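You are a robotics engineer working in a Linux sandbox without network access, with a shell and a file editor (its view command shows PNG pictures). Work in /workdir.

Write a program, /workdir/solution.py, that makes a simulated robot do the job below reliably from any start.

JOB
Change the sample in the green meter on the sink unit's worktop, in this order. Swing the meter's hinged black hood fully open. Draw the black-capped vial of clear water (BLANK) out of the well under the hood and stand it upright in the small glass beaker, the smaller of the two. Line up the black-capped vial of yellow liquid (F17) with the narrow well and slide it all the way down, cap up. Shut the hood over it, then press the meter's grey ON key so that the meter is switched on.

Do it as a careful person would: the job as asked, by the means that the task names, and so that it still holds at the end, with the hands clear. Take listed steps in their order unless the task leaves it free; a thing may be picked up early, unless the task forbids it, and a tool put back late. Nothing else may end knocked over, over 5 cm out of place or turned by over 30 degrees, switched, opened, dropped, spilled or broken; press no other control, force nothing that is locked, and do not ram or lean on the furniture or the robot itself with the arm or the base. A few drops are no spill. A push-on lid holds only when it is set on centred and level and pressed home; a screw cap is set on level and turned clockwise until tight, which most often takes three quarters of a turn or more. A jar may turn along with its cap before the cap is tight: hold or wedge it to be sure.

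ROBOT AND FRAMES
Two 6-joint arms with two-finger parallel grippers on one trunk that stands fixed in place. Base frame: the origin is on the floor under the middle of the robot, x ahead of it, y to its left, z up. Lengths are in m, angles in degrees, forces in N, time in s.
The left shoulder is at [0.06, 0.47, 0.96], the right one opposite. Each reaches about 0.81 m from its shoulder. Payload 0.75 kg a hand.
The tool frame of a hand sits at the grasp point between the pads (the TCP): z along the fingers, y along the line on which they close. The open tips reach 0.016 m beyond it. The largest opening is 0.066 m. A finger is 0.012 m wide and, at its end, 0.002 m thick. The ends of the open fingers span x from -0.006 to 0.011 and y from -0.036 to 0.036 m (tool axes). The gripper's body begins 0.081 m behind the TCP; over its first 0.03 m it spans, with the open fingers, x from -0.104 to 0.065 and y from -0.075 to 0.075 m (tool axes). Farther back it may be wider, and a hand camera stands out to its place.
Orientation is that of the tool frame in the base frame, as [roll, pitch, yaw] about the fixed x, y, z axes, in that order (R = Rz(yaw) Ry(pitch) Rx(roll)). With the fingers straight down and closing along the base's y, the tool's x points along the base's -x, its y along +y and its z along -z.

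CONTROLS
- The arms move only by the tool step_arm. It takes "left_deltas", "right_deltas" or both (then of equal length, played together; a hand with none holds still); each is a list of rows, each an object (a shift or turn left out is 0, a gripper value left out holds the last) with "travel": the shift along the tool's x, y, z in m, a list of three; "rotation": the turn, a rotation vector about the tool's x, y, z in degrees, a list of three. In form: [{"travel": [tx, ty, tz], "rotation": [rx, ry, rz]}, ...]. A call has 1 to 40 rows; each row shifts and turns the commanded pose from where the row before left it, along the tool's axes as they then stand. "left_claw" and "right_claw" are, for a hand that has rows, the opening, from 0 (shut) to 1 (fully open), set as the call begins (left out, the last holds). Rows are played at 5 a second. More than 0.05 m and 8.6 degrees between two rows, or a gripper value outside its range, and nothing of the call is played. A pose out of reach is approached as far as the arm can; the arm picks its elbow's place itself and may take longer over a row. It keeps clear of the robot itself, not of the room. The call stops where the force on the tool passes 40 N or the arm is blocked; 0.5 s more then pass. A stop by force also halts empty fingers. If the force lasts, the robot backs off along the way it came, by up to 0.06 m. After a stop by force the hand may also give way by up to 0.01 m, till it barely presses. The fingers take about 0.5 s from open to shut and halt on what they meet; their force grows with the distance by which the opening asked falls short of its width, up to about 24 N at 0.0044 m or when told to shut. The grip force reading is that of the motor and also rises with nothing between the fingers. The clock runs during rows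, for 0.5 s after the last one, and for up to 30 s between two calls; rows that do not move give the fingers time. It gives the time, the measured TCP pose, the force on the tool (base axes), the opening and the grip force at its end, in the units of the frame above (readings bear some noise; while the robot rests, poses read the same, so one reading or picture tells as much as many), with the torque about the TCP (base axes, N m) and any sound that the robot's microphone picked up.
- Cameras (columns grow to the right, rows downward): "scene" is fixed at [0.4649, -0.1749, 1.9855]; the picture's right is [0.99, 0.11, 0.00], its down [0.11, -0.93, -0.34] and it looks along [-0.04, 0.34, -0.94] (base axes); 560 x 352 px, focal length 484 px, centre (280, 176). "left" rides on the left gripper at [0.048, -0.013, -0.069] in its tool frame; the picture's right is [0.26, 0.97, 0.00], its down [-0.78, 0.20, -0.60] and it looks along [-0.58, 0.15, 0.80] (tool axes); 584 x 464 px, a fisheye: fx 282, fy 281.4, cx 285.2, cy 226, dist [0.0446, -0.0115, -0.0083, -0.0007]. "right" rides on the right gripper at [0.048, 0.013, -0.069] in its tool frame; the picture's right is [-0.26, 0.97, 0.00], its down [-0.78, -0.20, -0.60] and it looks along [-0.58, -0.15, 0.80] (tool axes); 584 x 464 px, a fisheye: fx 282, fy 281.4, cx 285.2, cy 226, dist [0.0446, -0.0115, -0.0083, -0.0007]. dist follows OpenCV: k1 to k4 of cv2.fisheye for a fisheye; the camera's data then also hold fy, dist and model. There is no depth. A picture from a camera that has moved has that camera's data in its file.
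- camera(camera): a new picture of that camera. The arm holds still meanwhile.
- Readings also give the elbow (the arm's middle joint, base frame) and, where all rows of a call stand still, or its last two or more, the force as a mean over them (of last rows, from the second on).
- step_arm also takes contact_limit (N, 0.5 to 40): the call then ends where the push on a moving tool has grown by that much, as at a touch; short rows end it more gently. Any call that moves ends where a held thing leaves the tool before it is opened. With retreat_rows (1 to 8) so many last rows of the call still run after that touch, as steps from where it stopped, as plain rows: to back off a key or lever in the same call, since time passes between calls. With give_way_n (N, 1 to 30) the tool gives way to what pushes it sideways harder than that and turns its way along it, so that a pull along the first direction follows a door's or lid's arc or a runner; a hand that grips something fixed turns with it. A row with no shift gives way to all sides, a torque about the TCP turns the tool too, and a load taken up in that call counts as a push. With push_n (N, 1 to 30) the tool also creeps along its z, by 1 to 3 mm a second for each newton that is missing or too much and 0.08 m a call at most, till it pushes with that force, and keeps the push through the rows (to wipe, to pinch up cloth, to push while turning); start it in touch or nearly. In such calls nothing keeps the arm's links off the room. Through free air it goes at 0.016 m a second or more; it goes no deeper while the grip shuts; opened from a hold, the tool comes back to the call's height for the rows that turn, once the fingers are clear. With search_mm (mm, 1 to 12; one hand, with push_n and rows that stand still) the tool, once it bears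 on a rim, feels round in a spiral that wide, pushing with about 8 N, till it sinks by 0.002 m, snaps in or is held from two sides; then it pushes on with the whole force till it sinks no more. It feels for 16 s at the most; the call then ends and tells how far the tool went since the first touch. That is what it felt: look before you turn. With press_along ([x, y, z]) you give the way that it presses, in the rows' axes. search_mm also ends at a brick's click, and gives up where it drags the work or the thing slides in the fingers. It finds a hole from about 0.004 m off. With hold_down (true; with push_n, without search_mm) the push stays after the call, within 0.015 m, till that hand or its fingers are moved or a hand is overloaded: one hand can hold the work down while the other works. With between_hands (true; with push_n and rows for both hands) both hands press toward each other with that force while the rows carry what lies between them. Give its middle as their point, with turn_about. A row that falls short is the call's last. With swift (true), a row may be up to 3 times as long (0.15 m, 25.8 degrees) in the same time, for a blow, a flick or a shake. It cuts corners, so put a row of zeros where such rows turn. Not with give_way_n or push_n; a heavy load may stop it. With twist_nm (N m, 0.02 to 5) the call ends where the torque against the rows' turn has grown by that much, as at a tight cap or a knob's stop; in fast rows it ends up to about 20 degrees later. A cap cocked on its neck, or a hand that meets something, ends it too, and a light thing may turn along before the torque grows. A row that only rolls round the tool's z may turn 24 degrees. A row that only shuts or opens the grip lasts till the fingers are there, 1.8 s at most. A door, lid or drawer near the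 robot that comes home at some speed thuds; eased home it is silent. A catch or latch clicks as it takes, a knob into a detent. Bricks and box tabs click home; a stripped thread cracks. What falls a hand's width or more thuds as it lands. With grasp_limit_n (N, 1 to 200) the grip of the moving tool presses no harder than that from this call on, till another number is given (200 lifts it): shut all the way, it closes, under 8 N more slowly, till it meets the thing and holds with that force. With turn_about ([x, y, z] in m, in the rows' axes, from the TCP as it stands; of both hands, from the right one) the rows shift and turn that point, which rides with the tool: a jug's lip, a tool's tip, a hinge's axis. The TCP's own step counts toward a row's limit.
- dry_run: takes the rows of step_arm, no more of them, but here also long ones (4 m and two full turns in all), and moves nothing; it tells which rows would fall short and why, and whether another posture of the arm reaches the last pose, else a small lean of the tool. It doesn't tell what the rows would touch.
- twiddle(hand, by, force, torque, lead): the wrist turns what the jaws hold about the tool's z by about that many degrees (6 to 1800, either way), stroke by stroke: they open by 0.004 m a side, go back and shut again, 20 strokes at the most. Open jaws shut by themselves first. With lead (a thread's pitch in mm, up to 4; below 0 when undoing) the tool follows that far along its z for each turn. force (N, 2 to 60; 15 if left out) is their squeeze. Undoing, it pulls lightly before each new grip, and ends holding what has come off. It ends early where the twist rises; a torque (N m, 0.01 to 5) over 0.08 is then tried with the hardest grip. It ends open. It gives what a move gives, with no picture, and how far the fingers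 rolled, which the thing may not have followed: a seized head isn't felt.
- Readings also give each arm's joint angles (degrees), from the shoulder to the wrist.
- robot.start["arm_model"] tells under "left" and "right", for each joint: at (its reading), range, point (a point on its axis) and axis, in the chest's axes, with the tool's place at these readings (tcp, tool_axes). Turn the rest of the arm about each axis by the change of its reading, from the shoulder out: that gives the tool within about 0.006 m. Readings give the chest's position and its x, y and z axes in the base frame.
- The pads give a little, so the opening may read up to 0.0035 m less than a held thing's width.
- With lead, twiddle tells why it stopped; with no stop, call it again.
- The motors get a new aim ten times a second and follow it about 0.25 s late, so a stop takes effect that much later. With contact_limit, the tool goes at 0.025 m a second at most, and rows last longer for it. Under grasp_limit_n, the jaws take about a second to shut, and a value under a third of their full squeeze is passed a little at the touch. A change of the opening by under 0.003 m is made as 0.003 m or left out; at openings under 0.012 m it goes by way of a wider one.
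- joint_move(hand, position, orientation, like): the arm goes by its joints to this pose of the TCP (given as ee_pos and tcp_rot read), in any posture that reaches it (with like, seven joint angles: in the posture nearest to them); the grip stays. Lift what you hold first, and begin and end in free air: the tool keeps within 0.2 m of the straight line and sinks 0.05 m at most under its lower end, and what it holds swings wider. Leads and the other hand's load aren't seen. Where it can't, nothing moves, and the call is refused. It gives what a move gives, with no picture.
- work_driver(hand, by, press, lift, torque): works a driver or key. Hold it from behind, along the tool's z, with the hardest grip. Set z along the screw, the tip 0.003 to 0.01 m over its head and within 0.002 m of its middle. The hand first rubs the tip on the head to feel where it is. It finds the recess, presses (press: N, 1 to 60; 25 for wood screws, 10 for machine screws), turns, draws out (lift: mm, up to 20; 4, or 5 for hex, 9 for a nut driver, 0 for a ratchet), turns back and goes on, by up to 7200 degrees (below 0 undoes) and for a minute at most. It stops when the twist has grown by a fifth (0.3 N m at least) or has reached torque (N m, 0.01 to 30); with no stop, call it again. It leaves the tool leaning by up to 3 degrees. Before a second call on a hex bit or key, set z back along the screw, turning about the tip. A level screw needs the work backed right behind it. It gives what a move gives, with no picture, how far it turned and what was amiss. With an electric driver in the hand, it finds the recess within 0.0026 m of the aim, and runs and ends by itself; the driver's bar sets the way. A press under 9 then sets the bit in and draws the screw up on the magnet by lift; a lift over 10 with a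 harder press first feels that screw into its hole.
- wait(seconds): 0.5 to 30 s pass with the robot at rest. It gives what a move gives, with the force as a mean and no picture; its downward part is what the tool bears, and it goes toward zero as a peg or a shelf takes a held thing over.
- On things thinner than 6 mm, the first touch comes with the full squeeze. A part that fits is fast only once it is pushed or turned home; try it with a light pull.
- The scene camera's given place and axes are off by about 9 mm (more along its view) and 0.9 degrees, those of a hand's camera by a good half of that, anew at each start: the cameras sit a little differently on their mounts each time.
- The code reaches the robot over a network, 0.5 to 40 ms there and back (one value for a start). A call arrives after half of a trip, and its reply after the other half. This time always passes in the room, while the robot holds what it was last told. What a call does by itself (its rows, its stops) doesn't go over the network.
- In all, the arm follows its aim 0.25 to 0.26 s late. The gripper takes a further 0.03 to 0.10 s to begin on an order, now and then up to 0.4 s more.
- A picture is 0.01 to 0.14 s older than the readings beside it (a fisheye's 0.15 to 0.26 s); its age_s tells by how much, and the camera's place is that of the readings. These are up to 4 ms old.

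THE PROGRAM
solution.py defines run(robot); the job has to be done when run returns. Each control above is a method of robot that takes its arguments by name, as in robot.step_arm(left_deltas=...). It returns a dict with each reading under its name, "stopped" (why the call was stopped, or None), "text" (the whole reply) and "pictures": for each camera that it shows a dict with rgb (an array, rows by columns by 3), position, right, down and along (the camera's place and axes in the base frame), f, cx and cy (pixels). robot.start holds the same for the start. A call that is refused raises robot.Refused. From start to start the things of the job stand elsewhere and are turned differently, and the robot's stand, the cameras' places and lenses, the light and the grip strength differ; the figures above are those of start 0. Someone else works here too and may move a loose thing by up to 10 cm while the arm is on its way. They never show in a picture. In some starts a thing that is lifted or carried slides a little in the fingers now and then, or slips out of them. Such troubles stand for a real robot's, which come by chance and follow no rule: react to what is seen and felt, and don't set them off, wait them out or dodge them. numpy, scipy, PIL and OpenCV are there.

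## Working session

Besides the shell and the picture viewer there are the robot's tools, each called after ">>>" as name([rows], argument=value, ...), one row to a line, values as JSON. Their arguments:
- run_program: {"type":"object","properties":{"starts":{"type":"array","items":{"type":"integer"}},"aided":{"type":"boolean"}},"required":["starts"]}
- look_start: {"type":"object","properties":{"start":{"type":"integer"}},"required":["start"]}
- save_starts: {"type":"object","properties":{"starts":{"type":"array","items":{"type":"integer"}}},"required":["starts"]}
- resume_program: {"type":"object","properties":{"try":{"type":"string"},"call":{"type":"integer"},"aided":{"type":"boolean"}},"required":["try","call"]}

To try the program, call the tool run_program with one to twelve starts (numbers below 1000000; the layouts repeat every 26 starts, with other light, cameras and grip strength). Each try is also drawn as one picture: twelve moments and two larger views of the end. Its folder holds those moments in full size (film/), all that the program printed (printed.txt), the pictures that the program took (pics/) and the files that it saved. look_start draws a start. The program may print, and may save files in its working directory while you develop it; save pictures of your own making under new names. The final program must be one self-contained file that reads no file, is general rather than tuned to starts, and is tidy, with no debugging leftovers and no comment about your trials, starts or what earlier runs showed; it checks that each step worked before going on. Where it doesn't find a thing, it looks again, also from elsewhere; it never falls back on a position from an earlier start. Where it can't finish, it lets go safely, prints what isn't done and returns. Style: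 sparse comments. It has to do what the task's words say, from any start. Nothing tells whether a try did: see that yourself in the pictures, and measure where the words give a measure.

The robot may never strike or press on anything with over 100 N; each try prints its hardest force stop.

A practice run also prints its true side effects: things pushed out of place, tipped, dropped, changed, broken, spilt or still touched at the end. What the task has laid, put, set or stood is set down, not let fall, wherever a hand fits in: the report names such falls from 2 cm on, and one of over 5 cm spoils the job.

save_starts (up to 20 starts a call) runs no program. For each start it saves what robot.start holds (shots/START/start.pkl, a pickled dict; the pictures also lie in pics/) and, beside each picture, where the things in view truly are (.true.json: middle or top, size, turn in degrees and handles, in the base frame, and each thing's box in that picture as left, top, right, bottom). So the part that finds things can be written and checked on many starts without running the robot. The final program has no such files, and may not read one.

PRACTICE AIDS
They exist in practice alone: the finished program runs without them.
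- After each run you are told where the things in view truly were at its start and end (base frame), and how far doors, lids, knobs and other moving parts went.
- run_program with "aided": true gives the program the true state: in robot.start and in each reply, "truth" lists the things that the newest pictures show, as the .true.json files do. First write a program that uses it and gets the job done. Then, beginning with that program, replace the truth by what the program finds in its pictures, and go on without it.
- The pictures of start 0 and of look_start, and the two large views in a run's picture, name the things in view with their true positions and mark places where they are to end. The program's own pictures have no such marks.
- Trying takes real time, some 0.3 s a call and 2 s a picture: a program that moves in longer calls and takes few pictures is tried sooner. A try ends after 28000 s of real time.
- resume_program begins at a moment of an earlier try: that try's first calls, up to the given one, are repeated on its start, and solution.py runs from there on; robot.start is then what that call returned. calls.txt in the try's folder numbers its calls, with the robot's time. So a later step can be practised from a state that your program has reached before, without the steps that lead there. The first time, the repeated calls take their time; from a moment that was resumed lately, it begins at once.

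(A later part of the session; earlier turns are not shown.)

>>> run_program(starts=[110,119,120,125,106,127], aided=true)

```text
start 110: the program crashed; ended at 83 s after 49 calls; force stops 0; side effects: none; picture: runs/015_start110/film.png
truly, at the start (base frame, m): meter hood middle [0.568, 0.105, 0.99], turned to -0.0 degrees (shut 0.0, open 100.0); small beaker middle [0.423, -0.158, 0.946], turned 156.0 degrees; sample vial middle [0.55, -0.045, 0.945], turned 90.0 degrees; meter power key middle [0.435, 0.125, 0.963], slid to -0.0 (shut 0.0, open 0.002); sponge middle [0.45, -0.25, 0.926]
truly, at the end (base frame, m): meter hood middle [0.646, 0.104, 1.01], turned to 99.8 degrees (shut 0.0, open 100.0); sample vial middle [0.458, -0.03, 0.945], turned 73.0 degrees; small beaker middle [0.423, -0.158, 0.946], turned 156.0 degrees; sample vial middle [0.55, -0.045, 0.945], turned 90.0 degrees; meter well top [0.572, 0.106, 0.922], turned -2.0 degrees; meter power key middle [0.437, 0.13, 0.963], slid to -0.0 (shut 0.0, open 0.002); vial cap middle [0.458, -0.03, 0.977], turned 73.0 degrees; meter read key middle [0.436, 0.09, 0.963], slid to -0.0 (shut 0.0, open 0.002); vial cap middle [0.55, -0.045, 0.977], turned 90.0 degrees; turbidity meter middle [0.519, 0.108, 0.936], turned -2.0 degrees; sponge middle [0.45, -0.25, 0.926]; waste jug middle [0.71, -0.246, 0.982], turned 100.0 degrees; large beaker middle [0.85, -0.147, 0.965], turned 90.0 degrees; teaspoon middle [0.87, 0.005, 0.917], turned 90.0 degrees
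truly, parts that move: meter hood turns from 0 (shut) to 100 (open) degrees: -0 at the start, -0 to 100 on the way, 99.8 at the end; meter power key slides from 0 (shut) to 2 (open) mm: -0 at the start, -0 to -0 on the way, -0 at the end; meter read key slides from 0 (shut) to 2 (open) mm: -0 at the start, -0 to -0 on the way, -0 at the end; top sink unit drawer slides from 0 (shut) to 475 (open) mm: 0 at the start, 0 to 0 on the way, 0 at the end; second sink unit drawer slides from 0 (shut) to 475 (open) mm: 0 at the start, 0 to 0 on the way, 0 at the end
Traceback (most recent call last):
  File "solution.py", line 1425, in run
    try: _run(spy)
         ~~~~^^^^^
  File "solution.py", line 1344, in run
    step()
    ~~~~^^
  File "solution.py", line 1338, in <lambda>
    ('stand the BLANK vial in the beaker', lambda: job.bring(job.blank, 'beaker')),
                                                   ~~~~~~~~~^^^^^^^^^^^^^^^^^^^^^
  File "solution.py", line 1371, in g
    try: r = f(self, *a, **k)
             ~^^^^^^^^^^^^^^^
  File "solution.py", line 1241, in bring
    self.put(arm, vial, goal)
    ~~~~~~~~^^^^^^^^^^^^^^^^^
  File "solution.py", line 1371, in g
    try: r = f(self, *a, **k)
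             ~^^^^^^^^^^^^^^^
  File "solution.py", line 1201, in put
    self.whereabouts(arm.look(), vial)
    ~~~~~~~~~~~~~~~~^^^^^^^^^^^^^^^^^^
  File "solution.py", line 1371, in g
    try: r = f(self, *a, **k)
             ~^^^^^^^^^^^^^^^
  File "solution.py", line 1209, in whereabouts
    if self.confirm(pic, vial, vial.pose) or self.see(pic, vial, zone_about(vial.foot, 0.15)):
       ~~~~~~~~~~~~^^^^^^^^^^^^^^^^^^^^^^
  File "solution.py", line 1371, in g
    try: r = f(self, *a, **k)
             ~^^^^^^^^^^^^^^^
  File "solution.py", line 968, in confirm
    parts = thing.parts if pic.dist else thing.parts[:1]
                           ^^^^^^^^
ValueError: The truth value of an array with more than one element is ambiguous. Use a.any() or a.all()

start 119: the program crashed; ended at 85 s after 50 calls; force stops 0; side effects: none; picture: runs/015_start119/film.png
truly, at the start (base frame, m): meter hood middle [0.518, 0.251, 0.99], turned to -0.0 degrees (shut 0.0, open 100.0); small beaker middle [0.516, -0.092, 0.946], turned -70.0 degrees; sample vial middle [0.5, 0.101, 0.945], turned 90.0 degrees; meter power key middle [0.385, 0.271, 0.963], slid to -0.0 (shut 0.0, open 0.002); meter read key middle [0.385, 0.231, 0.963], slid to -0.0 (shut 0.0, open 0.002); turbidity meter middle [0.467, 0.251, 0.936], turned 0.0 degrees; vial cap middle [0.5, 0.101, 0.977], turned 90.0 degrees; sponge middle [0.4, -0.1, 0.926]
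truly, at the end (base frame, m): meter hood middle [0.595, 0.251, 1.01], turned to 99.8 degrees (shut 0.0, open 100.0); sample vial middle [0.409, -0.007, 0.945], turned 61.0 degrees; small beaker middle [0.516, -0.092, 0.946], turned -70.0 degrees; sample vial middle [0.5, 0.101, 0.945], turned 90.0 degrees; meter well top [0.521, 0.252, 0.922], turned -1.0 degrees; meter power key middle [0.386, 0.273, 0.963], slid to -0.0 (shut 0.0, open 0.002); vial cap middle [0.409, -0.007, 0.977], turned 61.0 degrees; sponge middle [0.4, -0.1, 0.926]; vial cap middle [0.5, 0.101, 0.977], turned 90.0 degrees; meter read key middle [0.385, 0.233, 0.963], slid to -0.0 (shut 0.0, open 0.002); turbidity meter middle [0.468, 0.252, 0.936], turned -1.0 degrees; waste jug middle [0.66, -0.1, 0.982], turned 100.0 degrees; tap spout middle [0.75, -0.452, 1.182], turned to 0.0 degrees (shut 0.0, open 60.0); large beaker middle [0.8, -0.001, 0.965], turned 90.0 degrees; spray bottle middle [0.6, -0.82, 1.045], turned 20.0 degrees
truly, parts that move: meter hood turns from 0 (shut) to 100 (open) degrees: -0 at the start, -0 to 100 on the way, 99.8 at the end; meter power key slides from 0 (shut) to 2 (open) mm: -0 at the start, -0 to -0 on the way, -0 at the end; meter read key slides from 0 (shut) to 2 (open) mm: -0 at the start, -0 to -0 on the way, -0 at the end; top sink unit drawer slides from 0 (shut) to 475 (open) mm: 0 at the start, 0 to 0 on the way, 0 at the end; tap spout turns from 0 (shut) to 60 (open) degrees: 0 at the start, 0 to 0 on the way, 0 at the end; spray bottle trigger turns from 0 (shut) to 20 (open) degrees: -0 at the start, -0 to -0 on the way, -0 at the end; second sink unit drawer slides from 0 (shut) to 475 (open) mm: 0 at the start, 0 to 0 on the way, 0 at the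 end
Traceback (most recent call last):
  File "solution.py", line 1425, in run
    try: _run(spy)
         ~~~~^^^^^
  File "solution.py", line 1344, in run
    step()
    ~~~~^^
  File "solution.py", line 1338, in <lambda>
    ('stand the BLANK vial in the beaker', lambda: job.bring(job.blank, 'beaker')),
                                                   ~~~~~~~~~^^^^^^^^^^^^^^^^^^^^^
  File "solution.py", line 1371, in g
    try: r = f(self, *a, **k)
             ~^^^^^^^^^^^^^^^
  File "solution.py", line 1241, in bring
    self.put(arm, vial, goal)
    ~~~~~~~~^^^^^^^^^^^^^^^^^
  File "solution.py", line 1371, in g
    try: r = f(self, *a, **k)
             ~^^^^^^^^^^^^^^^
  File "solution.py", line 1201, in put
    self.whereabouts(arm.look(), vial)
    ~~~~~~~~~~~~~~~~^^^^^^^^^^^^^^^^^^
  File "solution.py", line 1371, in g
    try: r = f(self, *a, **k)
             ~^^^^^^^^^^^^^^^
  File "solution.py", line 1209, in whereabouts
    if self.confirm(pic, vial, vial.pose) or self.see(pic, vial, zone_about(vial.foot, 0.15)):
       ~~~~~~~~~~~~^^^^^^^^^^^^^^^^^^^^^^
  File "solution.py", line 1371, in g
    try: r = f(self, *a, **k)
             ~^^^^^^^^^^^^^^^
  File "solution.py", line 968, in confirm
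    parts = thing.parts if pic.dist else thing.parts[:1]
                           ^^^^^^^^
ValueError: The truth value of an array with more than one element is ambiguous. Use a.any() or a.all()

start 120: the program crashed; ended at 84 s after 48 calls; force stops 0; side effects: none; picture: runs/015_start120/film.png
truly, at the start (base frame, m): meter hood middle [0.518, 0.158, 0.99], turned to -0.0 degrees (shut 0.0, open 100.0); small beaker middle [0.577, -0.046, 0.946], turned 156.0 degrees; sample vial middle [0.5, 0.008, 0.945], turned 90.0 degrees; meter well top [0.52, 0.158, 0.922], turned 0.0 degrees; meter power key middle [0.385, 0.178, 0.963], slid to -0.0 (shut 0.0, open 0.002); meter read key middle [0.385, 0.138, 0.963], slid to -0.0 (shut 0.0, open 0.002); turbidity meter middle [0.467, 0.158, 0.936], turned 0.0 degrees; vial cap middle [0.5, 0.008, 0.977], turned 90.0 degrees; sponge middle [0.4, -0.2, 0.926]; top sink unit drawer middle [0.525, 0.178, 0.787], slid to 0.0 (shut 0.0, open 0.475)
truly, at the end (base frame, m): meter hood middle [0.594, 0.158, 1.01], turned to 100.0 degrees (shut 0.0, open 100.0); sample vial middle [0.408, 0.044, 0.945], turned 73.0 degrees; small beaker middle [0.577, -0.046, 0.946], turned 156.0 degrees; sample vial middle [0.5, 0.008, 0.945], turned 90.0 degrees; meter well top [0.52, 0.158, 0.922], turned 0.0 degrees; meter power key middle [0.385, 0.179, 0.963], slid to -0.0 (shut 0.0, open 0.002); vial cap middle [0.408, 0.044, 0.977], turned 73.0 degrees; meter read key middle [0.385, 0.139, 0.963], slid to -0.0 (shut 0.0, open 0.002); vial cap middle [0.5, 0.008, 0.977], turned 90.0 degrees; turbidity meter middle [0.468, 0.158, 0.936], turned 0.0 degrees; sponge middle [0.4, -0.2, 0.926];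 top sink unit drawer middle [0.525, 0.178, 0.787], slid to 0.0 (shut 0.0, open 0.475); waste jug middle [0.66, -0.193, 0.982], turned 100.0 degrees; tap spout middle [0.75, -0.552, 1.182], turned to 0.0 degrees (shut 0.0, open 60.0); second sink unit drawer middle [0.525, 0.178, 0.641], slid to 0.0 (shut 0.0, open 0.475); large beaker middle [0.8, -0.094, 0.965], turned 90.0 degrees
truly, parts that move: meter hood turns from 0 (shut) to 100 (open) degrees: -0 at the start, -0 to 100 on the way, 100 at the end; meter power key slides from 0 (shut) to 2 (open) mm: -0 at the start, -0 to -0 on the way, -0 at the end; meter read key slides from 0 (shut) to 2 (open) mm: -0 at the start, -0 to -0 on the way, -0 at the end; top sink unit drawer slides from 0 (shut) to 475 (open) mm: 0 at the start, 0 to 0 on the way, 0 at the end; tap spout turns from 0 (shut) to 60 (open) degrees: 0 at the start, 0 to 0 on the way, 0 at the end; second sink unit drawer slides from 0 (shut) to 475 (open) mm: 0 at the start, 0 to 0 on the way, 0 at the end
Traceback (most recent call last):
  File "solution.py", line 1425, in run
    try: _run(spy)
         ~~~~^^^^^
  File "solution.py", line 1344, in run
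    step()
    ~~~~^^
  File "solution.py", line 1338, in <lambda>
    ('stand the BLANK vial in the beaker', lambda: job.bring(job.blank, 'beaker')),
                                                   ~~~~~~~~~^^^^^^^^^^^^^^^^^^^^^
  File "solution.py", line 1371, in g
    try: r = f(self, *a, **k)
             ~^^^^^^^^^^^^^^^
  File "solution.py", line 1241, in bring
    self.put(arm, vial, goal)
    ~~~~~~~~^^^^^^^^^^^^^^^^^
  File "solution.py", line 1371, in g
    try: r = f(self, *a, **k)
             ~^^^^^^^^^^^^^^^
  File "solution.py", line 1201, in put
    self.whereabouts(arm.look(), vial)
    ~~~~~~~~~~~~~~~~^^^^^^^^^^^^^^^^^^
  File "solution.py", line 1371, in g
    try: r = f(self, *a, **k)
             ~^^^^^^^^^^^^^^^
  File "solution.py", line 1209, in whereabouts
    if self.confirm(pic, vial, vial.pose) or self.see(pic, vial, zone_about(vial.foot, 0.15)):
       ~~~~~~~~~~~~^^^^^^^^^^^^^^^^^^^^^^
  File "solution.py", line 1371, in g
    try: r = f(self, *a, **k)
             ~^^^^^^^^^^^^^^^
  File "solution.py", line 968, in confirm
    parts = thing.parts if pic.dist else thing.parts[:1]
                           ^^^^^^^^
ValueError: The truth value of an array with more than one element is ambiguous. Use a.any() or a.all()

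start 125: the program crashed; ended at 101 s after 61 calls; force stops 0; side effects: none; picture: runs/015_start125/film.png
truly, at the start (base frame, m): meter hood middle [0.518, 0.095, 0.99], turned to -0.0 degrees (shut 0.0, open 100.0); small beaker middle [0.522, -0.168, 0.946], turned 69.0 degrees; sample vial middle [0.5, -0.055, 0.945], turned 90.0 degrees; meter power key middle [0.385, 0.115, 0.963], slid to -0.0 (shut 0.0, open 0.002); meter read key middle [0.385, 0.075, 0.963], slid to -0.0 (shut 0.0, open 0.002); vial cap middle [0.5, -0.055, 0.977], turned 90.0 degrees; turbidity meter middle [0.467, 0.095, 0.936], turned 0.0 degrees; sponge middle [0.4, -0.3, 0.926]
truly, at the end (base frame, m): meter hood middle [0.594, 0.095, 1.01], turned to 98.6 degrees (shut 0.0, open 100.0); sample vial middle [0.409, -0.007, 0.945], turned 74.0 degrees; small beaker middle [0.522, -0.168, 0.946], turned 69.0 degrees; sample vial middle [0.5, -0.055, 0.945], turned 90.0 degrees; meter well top [0.521, 0.096, 0.922], turned -1.0 degrees; meter power key middle [0.386, 0.119, 0.963], slid to -0.0 (shut 0.0, open 0.002); vial cap middle [0.409, -0.007, 0.977], turned 74.0 degrees; meter read key middle [0.386, 0.079, 0.963], slid to -0.0 (shut 0.0, open 0.002); vial cap middle [0.5, -0.055, 0.977], turned 90.0 degrees; turbidity meter middle [0.468, 0.097, 0.936], turned -1.0 degrees; sponge middle [0.4, -0.3, 0.926]; top sink unit drawer middle [0.525, 0.078, 0.787], slid to 0.0 (shut 0.0, open 0.475); waste jug middle [0.661, -0.254, 0.982], turned 100.0 degrees; second sink unit drawer middle [0.525, 0.078, 0.641], slid to 0.0 (shut 0.0, open 0.475); tap spout middle [0.75, -0.652, 1.182], turned to 0.0 degrees (shut 0.0, open 60.0); teaspoon middle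 [0.82, -0.005, 0.917], turned 90.0 degrees
truly, parts that move: meter hood turns from 0 (shut) to 100 (open) degrees: -0 at the start, -0 to 100 on the way, 98.6 at the end; meter power key slides from 0 (shut) to 2 (open) mm: -0 at the start, -0 to -0 on the way, -0 at the end; meter read key slides from 0 (shut) to 2 (open) mm: -0 at the start, -0 to -0 on the way, -0 at the end; top sink unit drawer slides from 0 (shut) to 475 (open) mm: 0 at the start, 0 to 0 on the way, 0 at the end; tap spout turns from 0 (shut) to 60 (open) degrees: 0 at the start, 0 to 0 on the way, 0 at the end; second sink unit drawer slides from 0 (shut) to 475 (open) mm: 0 at the start, 0 to 0 on the way, 0 at the end
Traceback (most recent call last):
  File "solution.py", line 1425, in run
    try: _run(spy)
         ~~~~^^^^^
  File "solution.py", line 1344, in run
    step()
    ~~~~^^
  File "solution.py", line 1338, in <lambda>
    ('stand the BLANK vial in the beaker', lambda: job.bring(job.blank, 'beaker')),
                                                   ~~~~~~~~~^^^^^^^^^^^^^^^^^^^^^
  File "solution.py", line 1371, in g
    try: r = f(self, *a, **k)
             ~^^^^^^^^^^^^^^^
  File "solution.py", line 1241, in bring
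    self.put(arm, vial, goal)
    ~~~~~~~~^^^^^^^^^^^^^^^^^
  File "solution.py", line 1371, in g
    try: r = f(self, *a, **k)
             ~^^^^^^^^^^^^^^^
  File "solution.py", line 1201, in put
    self.whereabouts(arm.look(), vial)
    ~~~~~~~~~~~~~~~~^^^^^^^^^^^^^^^^^^
  File "solution.py", line 1371, in g
    try: r = f(self, *a, **k)
             ~^^^^^^^^^^^^^^^
  File "solution.py", line 1209, in whereabouts
    if self.confirm(pic, vial, vial.pose) or self.see(pic, vial, zone_about(vial.foot, 0.15)):
       ~~~~~~~~~~~~^^^^^^^^^^^^^^^^^^^^^^
  File "solution.py", line 1371, in g
    try: r = f(self, *a, **k)
             ~^^^^^^^^^^^^^^^
  File "solution.py", line 968, in confirm
    parts = thing.parts if pic.dist else thing.parts[:1]
                           ^^^^^^^^
ValueError: The truth value of an array with more than one element is ambiguous. Use a.any() or a.all()

start 106: the program crashed; ended at 44 s after 27 calls; force stops 0; side effects: none; picture: runs/015_start106/film.png
truly, at the start (base frame, m): meter hood middle [0.518, 0.095, 0.99], turned to -0.0 degrees (shut 0.0, open 100.0); small beaker middle [0.381, -0.056, 0.946], turned -15.0 degrees; sample vial middle [0.5, -0.055, 0.945], turned 90.0 degrees; meter well top [0.52, 0.095, 0.922], turned 0.0 degrees; meter power key middle [0.385, 0.115, 0.963], slid to -0.0 (shut 0.0, open 0.002); sponge middle [0.4, -0.3, 0.926]; dish cloth middle [0.534, 0.603, 0.851], its own corners [[0.665, 0.479, 0.851], [0.662, 0.717, 0.853], [0.419, 0.718, 0.851], [0.422, 0.481, 0.852]], 100% lying open
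truly, at the end (base frame, m): meter hood middle [0.593, 0.094, 1.011], turned to 97.1 degrees (shut 0.0, open 100.0); sample vial middle [0.521, 0.095, 0.957], turned 89.0 degrees; small beaker middle [0.381, -0.056, 0.946], turned -15.0 degrees; sample vial middle [0.5, -0.055, 0.945], turned 90.0 degrees; meter well top [0.521, 0.095, 0.922], turned -1.0 degrees; meter power key middle [0.386, 0.118, 0.963], slid to -0.0 (shut 0.0, open 0.002); meter read key middle [0.386, 0.078, 0.963], slid to -0.0 (shut 0.0, open 0.002); vial cap middle [0.5, -0.055, 0.977], turned 90.0 degrees; turbidity meter middle [0.469, 0.096, 0.936], turned -1.0 degrees; vial cap middle [0.521, 0.095, 0.989], turned 89.0 degrees; sponge middle [0.4, -0.3, 0.926]; top sink unit drawer middle [0.525, 0.078, 0.787], slid to 0.0 (shut 0.0, open 0.475); waste jug middle [0.66, -0.255, 0.982], turned 100.0 degrees; tap spout middle [0.75, -0.652, 1.182], turned to 0.0 degrees (shut 0.0, open 60.0)
truly, parts that move: meter hood turns from 0 (shut) to 100 (open) degrees: -0 at the start, -0 to 100 on the way, 97.1 at the end; meter power key slides from 0 (shut) to 2 (open) mm: -0 at the start, -0 to -0 on the way, -0 at the end; meter read key slides from 0 (shut) to 2 (open) mm: -0 at the start, -0 to -0 on the way, -0 at the end; tap spout turns from 0 (shut) to 60 (open) degrees: 0 at the start, 0 to 0 on the way, 0 at the end; top sink unit drawer slides from 0 (shut) to 475 (open) mm: 0 at the start, 0 to 0 on the way, 0 at the end; second sink unit drawer slides from 0 (shut) to 475 (open) mm: 0 at the start, 0 to 0 on the way, 0 at the end
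Traceback (most recent call last):
  File "solution.py", line 1425, in run
    try: _run(spy)
         ~~~~^^^^^
  File "solution.py", line 1344, in run
    step()
    ~~~~^^
  File "solution.py", line 1338, in <lambda>
    ('stand the BLANK vial in the beaker', lambda: job.bring(job.blank, 'beaker')),
                                                   ~~~~~~~~~^^^^^^^^^^^^^^^^^^^^^
  File "solution.py", line 1371, in g
    try: r = f(self, *a, **k)
             ~^^^^^^^^^^^^^^^
  File "solution.py", line 1245, in bring
    self.locate(arm, self.beaker)
    ~~~~~~~~~~~^^^^^^^^^^^^^^^^^^
  File "solution.py", line 1371, in g
    try: r = f(self, *a, **k)
             ~^^^^^^^^^^^^^^^
  File "solution.py", line 1042, in locate
    if self.see(pic, thing, zone_about(last, 0.03)) or self.see(pic, thing, zone_about(last, 0.14)):
       ~~~~~~~~^^^^^^^^^^^^^^^^^^^^^^^^^^^^^^^^^^^^
  File "solution.py", line 1371, in g
    try: r = f(self, *a, **k)
             ~^^^^^^^^^^^^^^^
  File "solution.py", line 987, in see
    and self.confirm(pic, thing, pose)):
        ~~~~~~~~~~~~^^^^^^^^^^^^^^^^^^
  File "solution.py", line 1371, in g
    try: r = f(self, *a, **k)
             ~^^^^^^^^^^^^^^^
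  File "solution.py", line 968, in confirm
    parts = thing.parts if pic.dist else thing.parts[:1]
                           ^^^^^^^^
ValueError: The truth value of an array with more than one element is ambiguous. Use a.any() or a.all()

start 127: the program crashed; ended at 89 s after 51 calls; force stops 0; side effects: none; picture: runs/015_start127/film.png
truly, at the start (base frame, m): meter hood middle [0.437, 0.15, 0.99], turned to -0.0 degrees (shut 0.0, open 100.0); small beaker middle [0.32, -0.168, 0.946], turned -93.0 degrees; sample vial middle [0.419, 0.0, 0.945], turned 90.0 degrees; meter power key middle [0.304, 0.17, 0.963], slid to -0.0 (shut 0.0, open 0.002); meter read key middle [0.304, 0.13, 0.963], slid to -0.0 (shut 0.0, open 0.002); turbidity meter middle [0.386, 0.15, 0.936], turned 0.0 degrees; sponge middle [0.4, -0.3, 0.926]; vial cap middle [0.419, 0.0, 0.977], turned 90.0 degrees; waste jug middle [0.579, -0.2, 0.982], turned 100.0 degrees
truly, at the end (base frame, m): meter hood middle [0.514, 0.15, 1.01], turned to 99.9 degrees (shut 0.0, open 100.0); sample vial middle [0.331, -0.011, 0.945], turned 80.0 degrees; small beaker middle [0.32, -0.168, 0.946], turned -93.0 degrees; sample vial middle [0.419, 0.0, 0.945], turned 90.0 degrees; meter well top [0.44, 0.151, 0.922], turned -1.0 degrees; meter power key middle [0.305, 0.172, 0.963], slid to -0.0 (shut 0.0, open 0.002); vial cap middle [0.331, -0.011, 0.977], turned 80.0 degrees; vial cap middle [0.419, 0.0, 0.977], turned 90.0 degrees; turbidity meter middle [0.387, 0.151, 0.936], turned -1.0 degrees; sponge middle [0.4, -0.3, 0.926]; top sink unit drawer middle [0.525, 0.078, 0.787], slid to 0.0 (shut 0.0, open 0.475); waste jug middle [0.579, -0.2, 0.982],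 turned 100.0 degrees; large beaker middle [0.719, -0.102, 0.965], turned 90.0 degrees; tap spout middle [0.75, -0.652, 1.182], turned to 0.0 degrees (shut 0.0, open 60.0); teaspoon middle [0.739, 0.05, 0.917], turned 90.0 degrees; second sink unit drawer middle [0.525, 0.078, 0.641], slid to 0.0 (shut 0.0, open 0.475)
truly, parts that move: meter hood turns from 0 (shut) to 100 (open) degrees: -0 at the start, -0 to 100 on the way, 99.9 at the end; meter power key slides from 0 (shut) to 2 (open) mm: -0 at the start, -0 to -0 on the way, -0 at the end; meter read key slides from 0 (shut) to 2 (open) mm: -0 at the start, -0 to -0 on the way, -0 at the end; tap spout turns from 0 (shut) to 60 (open) degrees: 0 at the start, 0 to 0 on the way, 0 at the end; top sink unit drawer slides from 0 (shut) to 475 (open) mm: 0 at the start, 0 to 0 on the way, 0 at the end; second sink unit drawer slides from 0 (shut) to 475 (open) mm: 0 at the start, 0 to 0 on the way, 0 at the end
Traceback (most recent call last):
  File "solution.py", line 1425, in run
    try: _run(spy)
         ~~~~^^^^^
  File "solution.py", line 1344, in run
    step()
    ~~~~^^
  File "solution.py", line 1338, in <lambda>
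    ('stand the BLANK vial in the beaker', lambda: job.bring(job.blank, 'beaker')),
                                                   ~~~~~~~~~^^^^^^^^^^^^^^^^^^^^^
  File "solution.py", line 1371, in g
    try: r = f(self, *a, **k)
             ~^^^^^^^^^^^^^^^
  File "solution.py", line 1241, in bring
    self.put(arm, vial, goal)
    ~~~~~~~~^^^^^^^^^^^^^^^^^
  File "solution.py", line 1371, in g
    try: r = f(self, *a, **k)
             ~^^^^^^^^^^^^^^^
  File "solution.py", line 1201, in put
    self.whereabouts(arm.look(), vial)
    ~~~~~~~~~~~~~~~~^^^^^^^^^^^^^^^^^^
  File "solution.py", line 1371, in g
    try: r = f(self, *a, **k)
             ~^^^^^^^^^^^^^^^
  File "solution.py", line 1209, in whereabouts
    if self.confirm(pic, vial, vial.pose) or self.see(pic, vial, zone_about(vial.foot, 0.15)):
       ~~~~~~~~~~~~^^^^^^^^^^^^^^^^^^^^^^
  File "solution.py", line 1371, in g
    try: r = f(self, *a, **k)
             ~^^^^^^^^^^^^^^^
  File "solution.py", line 968, in confirm
    parts = thing.parts if pic.dist else thing.parts[:1]
                           ^^^^^^^^
ValueError: The truth value of an array with more than one element is ambiguous. Use a.any() or a.all()
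```

```bash
cd /workdir && ls && wc -l src/* && cat build.sh && cat src/a_geo.py src/b_pic.py
```

```text
__pycache__
base.py
build.sh
edge.py
geo.py
kin.pkl
lib.py
mont.py
nt.sh
old
pics
runs
shots
solution.py
src
start0
summ.py
t1.py
t10.py
t11.py
t12.py
t13.py
t14.py
t15.py
t2.py
t3.py
t4.py
t5.py
t6.py
t7.py
t8.py
t9.py
truth.py
v
   83 src/a_geo.py
  183 src/b_pic.py
   83 src/c_model.py
  111 src/c_model2.py
  245 src/d_arm.py
  354 src/e_bench.py
  289 src/f_job.py
   82 src/z_dev.py
 1430 total
#!/bin/sh
cd /workdir/src && cat [a-w]_*.py > ../solution.py; [ "$1" = final ] || cat z_dev.py >> ../solution.py; python -m py_compile ../solution.py
"""Change the sample in the turbidity meter.

The arms' readings are too rough for the well, so the meter itself serves as a
calibration target: every picture of it refines a model of where the hands truly are.
"""
import contextlib
import itertools

import cv2
import numpy as np
from scipy.spatial.transform import Rotation

UP = np.array([0.0, 0.0, 1.0])
ARMS = ('left', 'right')


class Trouble(Exception):
    pass


# ---------------------------------------------------------------- geometry

def unit(v):
    return v / (np.linalg.norm(v, axis=-1, keepdims=True) + 1e-12)


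def turn(vector):
    return cv2.Rodrigues(np.array(vector, float))[0]


def frame(place=(0, 0, 0), axes=np.eye(3)):
    T = np.eye(4)
    T[:3, :3], T[:3, 3] = axes, place
    return T


def inverse(T):
    return frame(-T[:3, 3] @ T[:3, :3], T[:3, :3].T)


def apply(T, points):
    return np.asarray(points, float) @ T[:3, :3].T + T[:3, 3]


def nudge(T, twist):
    return frame(T[:3, 3] + twist[:3], turn(twist[3:6]) @ T[:3, :3])


def shifted(T, by):
    return frame(T[:3, 3] + by, T[:3, :3])


def gap(A, B):
    """The twist that takes B to A."""
    return np.r_[A[:3, 3] - B[:3, 3], Rotation.from_matrix(A[:3, :3] @ B[:3, :3].T).as_rotvec()]


def hand_pose(place, heading, tilt, point=(0, 0, 0)):
    """Tool pose with its `point` at `place`, the fingers raised from plumb by `tilt` toward `heading`."""
    axes = turn(np.radians(heading) * UP) @ turn([0, np.radians(180 - tilt), 0])
    return frame(np.asarray(place) - axes @ point, axes)


def box(xs, ys, zs):
    return np.array(list(itertools.product(xs, ys, zs)), float)


def ring(radius, z=0.0, x=0.0, n=48):
    a = np.arange(n) * 2 * np.pi / n
    return np.column_stack([x + radius * np.cos(a), radius * np.sin(a), np.full(n, z)])


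def cylinder(radius, z0, z1, x=0.0):
    return np.vstack([ring(radius, z0, x), ring(radius, z1, x)])


def rounded_box(xs, ys, zs, radius):
    u, v = np.meshgrid(*[np.linspace(0, np.pi / 2, 5)] * 2)
    octant = np.stack([np.cos(u) * np.cos(v), np.sin(u) * np.cos(v), np.sin(v)], -1).reshape(-1, 3)
    signs = box((-1, 1), (-1, 1), (-1, 1))
    return np.vstack([c + s * radius * (octant - 1) for c, s in zip(box(xs, ys, zs), signs)])


# ---------------------------------------------------------------- pictures

class Picture:
    def __init__(self, data):
        self.rgb = np.asarray(data['rgb'], np.float32)
        self.grey = cv2.GaussianBlur(self.rgb @ np.float32([0.5, 0.4, 0.1]), (0, 0), 0.7)
        plain = self.rgb[self.grey > np.median(self.grey)]
        balanced = self.rgb * (plain[:, 1].mean() / np.mean(plain, 0))
        red, green, blue = cv2.split(cv2.GaussianBlur(balanced, (0, 0), 1.0))
        self.yellow = np.minimum(red, green) - blue
        axes = Rotation.from_matrix(np.column_stack([data['right'], data['down'], data['along']]))
        self.given = frame(data['position'], axes.as_matrix())
        self.pose = self.given
        self.focal = np.array([data['f'], data.get('fy') or data['f']])
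        self.centre = np.array([data['cx'], data['cy']])
        self.dist = data.get('dist')
        self.hidden = np.zeros(self.grey.shape, np.float32)
        self.hidden[:4] = self.hidden[-4:] = self.hidden[:, :4] = self.hidden[:, -4:] = 1
        if self.dist is not None:
            rows, cols = np.indices(self.grey.shape)
            self.hidden[np.hypot(cols - self.centre[0], rows - self.centre[1]) > 305] = 1

    def stretch(self, angle):
        return 1 + sum(k * np.minimum(angle, 1.25) ** (2 * i + 2) for i, k in enumerate(self.dist))

    def project(self, points):
        """Pixels of points given in the camera's frame."""
        xy, z = points[..., :2], points[..., 2:]
        if self.dist is None:
            return xy / z * self.focal + self.centre
        angle = np.arctan2(np.linalg.norm(xy, axis=-1, keepdims=True), z)
        return unit(xy) * angle * self.stretch(angle) * self.focal + self.centre

    def pixels(self, points):
        return self.project(apply(inverse(self.pose), points))

    def on_plane(self, pixels, z):
        xy = (np.asarray(pixels, float) - self.centre) / self.focal
        radius = np.linalg.norm(xy, axis=-1, keepdims=True)
        angle = np.arctan(radius)
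        if self.dist is not None:
            for _ in range(8):
                angle = radius / self.stretch(angle)
        rays = np.concatenate([unit(xy) * np.sin(angle), np.cos(angle)], -1) @ self.pose[:3, :3].T
        return self.pose[:3, 3] + rays * (z - self.pose[2, 3]) / np.minimum(rays[..., 2:], -1e-3)

    def fill(self, outline):
        mask = np.zeros(self.grey.shape, np.uint8)
        cv2.fillPoly(mask, [np.round(outline).astype(np.int32)], 1)
        return mask

    def mask(self, solid, T, margin=2):
        """What a convex solid at T covers."""
        mask = self.fill(silhouette(self, solid, inverse(self.pose) @ T)[1])
        return cv2.dilate(mask, np.ones((2 * margin + 1,) * 2, np.uint8)).astype(np.float32)

    def hide(self, solid, T, margin=4):
        self.hidden = np.maximum(self.hidden, self.mask(solid, T, margin))

    def shows(self, points):
        return sample(self.hidden, self.pixels(points)) == 0


def sample(image, pixels):
    flat = np.asarray(pixels, np.float32).reshape(-1, 2)
    grid = np.resize(flat, (len(flat) // 1024 + 1, 1024, 2))
    values = cv2.remap(image, grid, None, cv2.INTER_LINEAR, borderMode=cv2.BORDER_REPLICATE)
    return values.reshape(-1, *image.shape[2:])[:len(flat)].reshape(np.shape(pixels)[:-1] + image.shape[2:])


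def silhouette(pic, solid, T, step=4.0):
    """Points along a convex solid's outline, their pixels, outward normals and which are not corners."""
    eye = inverse(T)[:3, 3]
    rays = solid - eye
    ahead = unit(np.clip(eye, solid.min(0), solid.max(0)) - eye)
    across = unit(np.cross(ahead, [0.3, 0.5, 0.81]))
    flat = rays @ np.column_stack([across, np.cross(ahead, across)]) / np.maximum(rays @ ahead, 1e-4)[:, None]
    first = rays[cv2.convexHull(flat.astype(np.float32), returnPoints=False)[:, 0]]
    second = np.roll(first, -1, 0)
    spans = np.linalg.norm(unit(first) - unit(second), axis=1) + 1e-9
    ends = np.r_[0, np.cumsum(spans)]
    along = np.linspace(0, ends[-1], max(24, int(ends[-1] * pic.focal[0] / step)), endpoint=False)
    k = np.searchsorted(ends, along, 'right') - 1
    share = (along - ends[k]) / spans[k]
    near, far = np.linalg.norm(first[k], axis=1), np.linalg.norm(second[k], axis=1)
    share = share * near / (share * near + (1 - share) * far)
    points = eye + first[k] + (second[k] - first[k]) * share[:, None]
    pixels = pic.project(apply(T, points))
    forth, back = unit(np.roll(pixels, -1, 0) - pixels), unit(pixels - np.roll(pixels, 1, 0))
    normals = unit(forth + back)[:, ::-1] * [1, -1]
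    if np.sum(normals * (pixels - pixels.mean(0))) < 0:
        normals = -normals
    return points, pixels, normals, np.sum(forth * back, 1) > 0.9


class Part:
    """A convex solid that is brighter (+1) or darker (-1) than what lies round it, or has a dark rim (0).

    Higher layers hide lower ones; `keep` picks the points of its outline that can be trusted.
    """

    def __init__(self, solid, sign=-1, layer=0, keep=None, channel='grey'):
        self.solid, self.sign, self.layer, self.keep, self.channel = solid, sign, layer, keep, channel


def outlines(pic, parts, frames, hidden, step=4.0):
    """For each part, the points of its outline that are in plain sight."""
    shapes = [silhouette(pic, part.solid, T, step) for part, T in zip(parts, frames)]
    covers = [cv2.dilate(pic.fill(shape[1]), np.ones((5, 5), np.uint8)) for shape in shapes]
    for k, (part, (points, pixels, normals, ok)) in enumerate(zip(parts, shapes)):
        cols, rows = np.clip(np.round(pixels), 0, np.array(hidden.shape[::-1]) - 1).astype(int).T
        ok = ok & (hidden[rows, cols] == 0)
        for j, other in enumerate(parts):
            if j != k and other.layer >= part.layer:
                ok &= covers[j][rows, cols] == 0
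        if part.keep:
            ok &= part.keep(points)
        yield points[ok], pixels[ok], normals[ok]


def seek_edges(image, pixels, normals, sign, reach):
    """How far along each normal the nearest fitting edge lies, and whether there is one."""
    span = 2 if sign else 6
    steps = np.arange(-2 * reach - span - 1, 2 * reach + span + 2) / 2
    line = pixels[:, None] + normals[:, None] * steps[:, None]
    side = normals[:, None, ::-1] * [1, -1]
    profile = np.mean([sample(image, line + side * s) for s in (-1.3, 0, 1.3)], 0)
    inner, middle, outer = profile[:, :-2 * span], profile[:, span:-span], profile[:, 2 * span:]
    steps = steps[span:-span]
    slope = sign * (inner - outer) if sign else (inner + outer) / 2 - middle
    strength = (slope if sign else 1.5 * (np.minimum(inner, outer) - middle)) / np.sqrt(np.abs(inner + outer) + 20)
    rows, last = np.arange(len(pixels)), len(steps) - 2
    best = np.clip(np.argmax(strength * np.exp(-0.35 * (steps / reach) ** 2), 1), 1, last)
    for _ in range(2):
        best = np.clip(best - 1 + np.argmax([slope[rows, best + d] for d in (-1, 0, 1)], 0), 1, last)
    before, peak, after = (slope[rows, best + d] for d in (-1, 0, 1))
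    fine = 0.25 * (before - after) / np.minimum(before - 2 * peak + after, -1e-6)
    return steps[best] + fine, (strength[rows, best] > 0.6) & (np.abs(fine) < 0.3)


def solve(residuals, x, prior, scale):
    """Robust Gauss-Newton steps; gives the result and what the residuals tell about it."""
    told = np.zeros_like(prior)
    for _ in range(4):
        r = residuals(x)
        J = np.column_stack([(residuals(x + d) - r) / 1e-5 for d in np.eye(len(x)) * 1e-5])
        weight = 1 / (1 + (r / scale) ** 2) / (2 * scale) ** 2
        told = J.T @ (J * weight[:, None])
        x = x - np.linalg.solve(told + prior, J.T @ (weight * r) + prior @ x)
    return x, told


class Fit:
    """Pulls the outlines of parts onto a picture's edges; place(x) gives their frames in the camera's."""

    def __init__(self, pic, parts, place, spread, reaches, start=None, hidden=None):
        prior = np.linalg.inv(spread if np.ndim(spread) == 2 else np.diag(np.square(spread)))
        self.x = np.zeros(len(prior)) if start is None else np.array(start, float)
        hidden = pic.hidden if hidden is None else hidden
        for reach in reaches:
            self.found, self.sought = [], []
            for part, (points, pixels, normals) in zip(parts, outlines(pic, parts, place(self.x), hidden)):
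                offset, ok = seek_edges(getattr(pic, part.channel), pixels, normals, part.sign, reach)
                self.found.append((points[ok], (pixels + normals * offset[:, None])[ok], normals[ok]))
                self.sought.append(len(points))

            def misses(x):
                return [np.sum((pic.project(apply(T, points)) - edges) * normals, 1)
                        for T, (points, edges, normals) in zip(place(x), self.found)]
            self.x, self.told = solve(lambda x: np.concatenate(misses(x)), self.x, prior, max(0.4, reach / 5))
        self.hits = [int(np.sum(np.abs(m) < 0.7)) for m in misses(self.x)]
        self.count = sum(self.hits)
        self.share = self.count / max(sum(self.sought), 1)
        self.error = np.sqrt(np.diag(np.linalg.inv(self.told + prior)))


def contrast(pic, pixels, normals, width, hidden=None):
    """Mean relative step in brightness against the normals, over the last axis but one."""
    inner, outer = sample(pic.grey, pixels - normals * width), sample(pic.grey, pixels + normals * width)
    seen = sample(pic.hidden if hidden is None else hidden, pixels) == 0
    return np.mean(np.clip((inner - outer) / (inner + outer + 10), -0.1, 0.28) * seen, -1)
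```

```bash
cd /workdir && cat src/c_model.py src/c_model2.py
```

```text
# ---------------------------------------------------------------- shapes

# The meter's frame lies under its middle on the worktop, x toward the hood.
WORKTOP = 0.91
METER_TOP = 0.052
WELL = np.array([0.0526, 0.0, 0.012])
ON_KEY = np.array([-0.083, 0.02, 0.0552])
READ_KEY = np.array([-0.083, -0.02, 0.0552])
PIVOT = np.array([0.0971, 0.0, 0.0576])
TAB = np.array([0.009, 0.0, 0.092])
HOOD_OPEN = np.radians(100)
KEY = box((-0.0097, 0.0097), (-0.0125, 0.0125), (-0.001, 0))
DISPLAY = Part(box((-0.0525, -0.023), (-0.0358, 0.0358), (0.0528, 0.053)), -1, 1)
CASE = Part(rounded_box((-0.1074, 0.1074), (-0.0478, 0.0478), (0, METER_TOP), 0.0078))
BODY = [CASE, DISPLAY, Part(KEY + READ_KEY, 1, 1), Part(KEY + ON_KEY, 1, 1),
        Part(cylinder(0.0429, 0.0523, 0.0525, WELL[0]), -1, 2)]
HOOD = [Part(box((0.0188, 0.086), (-0.0335, 0.0335), (0.0526, 0.0947)), -1, 3),
        Part(rounded_box((0.0026, 0.023), (-0.0178, 0.0178), (0.0889, 0.095), 0.002), -1, 3)]

# The frames of the vials and the beaker lie at the middle of their foot.
CAP_RADIUS, CAP_LOW, CAP_HIGH = 0.0131, 0.0607, 0.073
CAP = Part(cylinder(CAP_RADIUS, CAP_LOW, CAP_HIGH), -1, 1)
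LIQUID = Part(cylinder(0.0113, 0.001, 0.0418), 1, channel='yellow')
VIAL = cylinder(CAP_RADIUS, 0, CAP_HIGH)
RIM_RADIUS, RIM_HEIGHT, BEAKER_FLOOR = 0.0259, 0.0707, 0.003
RIM = Part(ring(RIM_RADIUS, RIM_HEIGHT), 0)

# The point between the fingertips that things are held by, and the tips' end (tool frame).
GRIP = np.array([0.004, 0.0, 0.009])
TIP = np.array([0.004, 0.0, 0.016])
PALM = [box((-0.104, 0.065), (-0.075, 0.075), (-0.111, -0.081)), box((-0.15, 0.04), (-0.04, 0.04), (-0.18, -0.111))]


def hood_frame(angle):
    axes = turn([0, angle, 0])
    return frame(PIVOT - axes @ PIVOT, axes)


def jaws(solid, opening):
    return [(solid + [0, opening / 2, 0]) * [1, side, 1] for side in (-1, 1)]


def fingers(opening, root=((-0.0167, 0.0176), (0.0043, 0.0212), (-0.028,))):
    return jaws(np.vstack([box((-0.001, 0.0088), (0, 0.0019), (0.016,)), box(*root)]), opening)


def hand_solids(opening):
    knuckle = box((0.0, 0.033), (0.005, 0.028), (-0.065, -0.04))
    return fingers(opening, ((-0.03, 0.025), (0.007, 0.036), (-0.065,))) + jaws(knuckle, opening)


def edge_points(solids, step=0.01):
    return np.vstack([np.linspace(a, b, int(np.linalg.norm(a - b) / step) + 4)
                      for solid in solids for a, b in itertools.combinations(solid, 2)])


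def box_distance(points, T, solid):
    local = apply(inverse(T), points)
    return np.linalg.norm(local - np.clip(local, solid.min(0), solid.max(0)), axis=1).min()


def tube_distance(points, T, outer, height, inner=0.0):
    local = apply(inverse(T), points)
    radii = np.hypot(local[:, 0], local[:, 1])
    return np.hypot(radii - np.clip(radii, inner, outer), local[:, 2] - np.clip(local[:, 2], 0, height)).min()


# ---------------------------------------------------------------- finding things

def fit_mount(pic, given, opening):
    """The camera's true place on the hand, from the outline of the fingers."""
    parts = [Part(solid, keep=lambda p: p[:, 2] > -0.022) for solid in fingers(opening)]
    view = inverse(given)
    shapes = [silhouette(pic, part.solid, view, 5) for part in parts]
    points, _, normals, _ = (np.concatenate(column) for column in zip(*shapes))
    points, normals = points[points[:, 2] > -0.012], normals[points[:, 2] > -0.012]
    shifts = box(*[np.arange(-0.016, 0.0161, 0.001)] * 2, np.arange(-0.012, 0.0121, 0.003)) @ given[:3, :3].T
    score = contrast(pic, pic.project(apply(view, points - shifts[:, None])), -normals, 3)
    fit = Fit(pic, parts, lambda x: [inverse(nudge(given, x))] * 2, [0.006] * 3 + [0.006] * 3, (6, 4, 3, 2, 2),
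              np.r_[shifts[np.argmax(score)], 0, 0, 0])
    return nudge(given, fit.x), fit


class PlanView:
    """A picture laid out on level planes, in cells of a millimetre."""
    CELL, BORDER = 0.001, 32

    def __init__(self, pic, zone):
        self.pic = pic
        pad = self.CELL * self.BORDER
        self.grid = np.stack(np.meshgrid(*[np.arange(low - pad, high + pad, self.CELL) for low, high in zone],
                                         indexing='ij'), -1)

    def layer(self, z, image):
        """The image on the plane at z; not a number where it cannot be seen."""
        pixels = self.pic.pixels(np.dstack([self.grid, np.full(self.grid.shape[:2], z)]))
        return np.where(sample(self.pic.hidden, pixels) == 0, sample(image, pixels), np.nan)

    def round_about(self, layer, radius, count=32):
        """For each direction, the layer as it is `radius` away from every cell."""
        size = tuple(np.array(layer.shape[::-1]) - 2 * self.BORDER)
        for x, y, _ in ring(radius / self.CELL, n=count) + self.BORDER:
            yield cv2.warpAffine(layer, np.float32([[1, 0, -y], [0, 1, -x]]), size)

    def peaks(self, score, least, z):
        score = cv2.GaussianBlur(score, (0, 0), 0.6)
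        best = (score == cv2.dilate(score, np.ones((21, 21), np.uint8))) & (score > least)
        cells = sorted(np.argwhere(best), key=lambda cell: -score[tuple(cell)])[:5]
        return [frame(np.r_[self.grid[tuple(cell + self.BORDER)], z]) for cell in cells]


def zone_about(place, radius):
    return [(place[0] - radius, place[0] + radius), (place[1] - radius, place[1] + radius)]


def spot_rims(pic, zone, floor):
    """Likely poses of the small beaker, best first."""
    view = PlanView(pic, zone)
    layer = view.layer(floor + RIM_HEIGHT, pic.grey)
    rings = [view.round_about(layer, RIM_RADIUS + d) for d in (-0.0035, 0, 0.0035)]
    score = np.mean([np.nan_to_num(np.clip((np.minimum(inner, outer) - line) / (0.06 * (outer + 30)), -0.3, 1))
                     for inner, line, outer in zip(*rings)], 0)
    return view.peaks(score, 0.2, floor)


def spot_caps(pic, zone, floor):
    """Likely poses of black-capped vials that stand upright, best first."""
    view = PlanView(pic, zone)
    layers = [view.layer(floor + z, pic.grey) for z in (CAP_LOW, CAP_HIGH)]
    rings = [view.round_about(layer, CAP_RADIUS + d, 16) for d in (-0.004, 0.004) for layer in layers]
    steps = [(np.fmax(c, d) - np.fmax(a, b)) / (np.fmax(c, d) + 10) for a, b, c, d in zip(*rings)]
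    return view.peaks(np.mean(np.nan_to_num(np.tanh(np.array(steps) / 0.4)), 0), 0.55, floor)


def fit_thing(pic, parts, pose, spread, reaches=(6, 4, 2, 2)):
    """Refines a pose by shifts and turns about the cap's middle, along the thing's own axes."""
    view, middle = inverse(pic.pose), (CAP_LOW + CAP_HIGH) / 2 * UP

    def moved(x):
        return pose @ nudge(frame(middle), x) @ frame(-middle)
    fit = Fit(pic, parts, lambda x: [view @ moved(x)] * len(parts), np.add(spread, 1e-6), reaches)
    return moved(fit.x), fit


def yellowness(pic, vial):
    """How yellow a vial's lower half looks, or None where the picture cannot tell."""
    pixels = pic.pixels(apply(vial, box((-0.004, 0.004), (-0.004, 0.004), np.arange(0.01, 0.036, 0.005))))
    seen = sample(np.maximum(pic.hidden, pic.mask(CAP.solid, vial)), pixels) == 0
    if seen.sum() >= 4:
        return float(np.median((sample(pic.yellow, pixels) / (sample(pic.grey, pixels) + 20))[seen]))


def meter_frames(view, hood):
    return [view] * len(BODY) + [view @ hood_frame(hood)] * len(HOOD)


def meter_outline(pic, view, hood):
    """Outline points in the camera's frame, with normals that point to the darker side."""
    parts, frames = BODY + HOOD, meter_frames(view, hood)
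    shapes = list(outlines(pic, parts, frames, np.zeros_like(pic.hidden), 5))
    return (np.vstack([apply(T, shape[0]) for T, shape in zip(frames, shapes)]),
            np.vstack([part.sign * shape[2] for part, shape in zip(parts, shapes)]))


def spot_meter(pic, floor, hood):
    """The meter's likely pose, tried out round every yellow patch that may be its READ key."""
    patches = ((pic.yellow > 0.3 * pic.grey + 8) & (pic.hidden == 0)).astype(np.uint8)
    count, labels, stats, middles = cv2.connectedComponentsWithStats(patches)
    best, most = None, 0.12
    for k in range(1, count):
        key = pic.on_plane(middles[k], floor + READ_KEY[2])
        if stats[k, cv2.CC_STAT_AREA] < 12 or np.linalg.norm(key[:2]) > 1.0:
            continue
        spread = pic.on_plane(np.argwhere(labels == k)[:, ::-1], key[2]).std(0)
        if not 0.005 < np.linalg.norm(spread) < 0.014:
            continue
        for yaw in np.radians(np.arange(0, 360, 4)):
            meter = frame(key - turn(yaw * UP) @ READ_KEY, turn(yaw * UP))
            points, normals = meter_outline(pic, inverse(pic.pose) @ meter, hood)
            score = contrast(pic, pic.project(points), normals, 3)
            if score > most:
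                best, most = meter, score
    return best


def spot_hood(pic, meter):
    angles, scores = np.arange(0, HOOD_OPEN + 0.01, np.radians(2.5)), []
    for angle in angles:
        shapes = list(outlines(pic, HOOD, [inverse(pic.pose) @ meter @ hood_frame(angle)] * 2, pic.hidden, 5))
        _, pixels, normals = (np.vstack(column) for column in zip(*shapes))
        scores.append(contrast(pic, pixels, -normals, 4) * np.sqrt(len(pixels)) if len(pixels) else 0)
    return angles[np.argmax(scores)]
```

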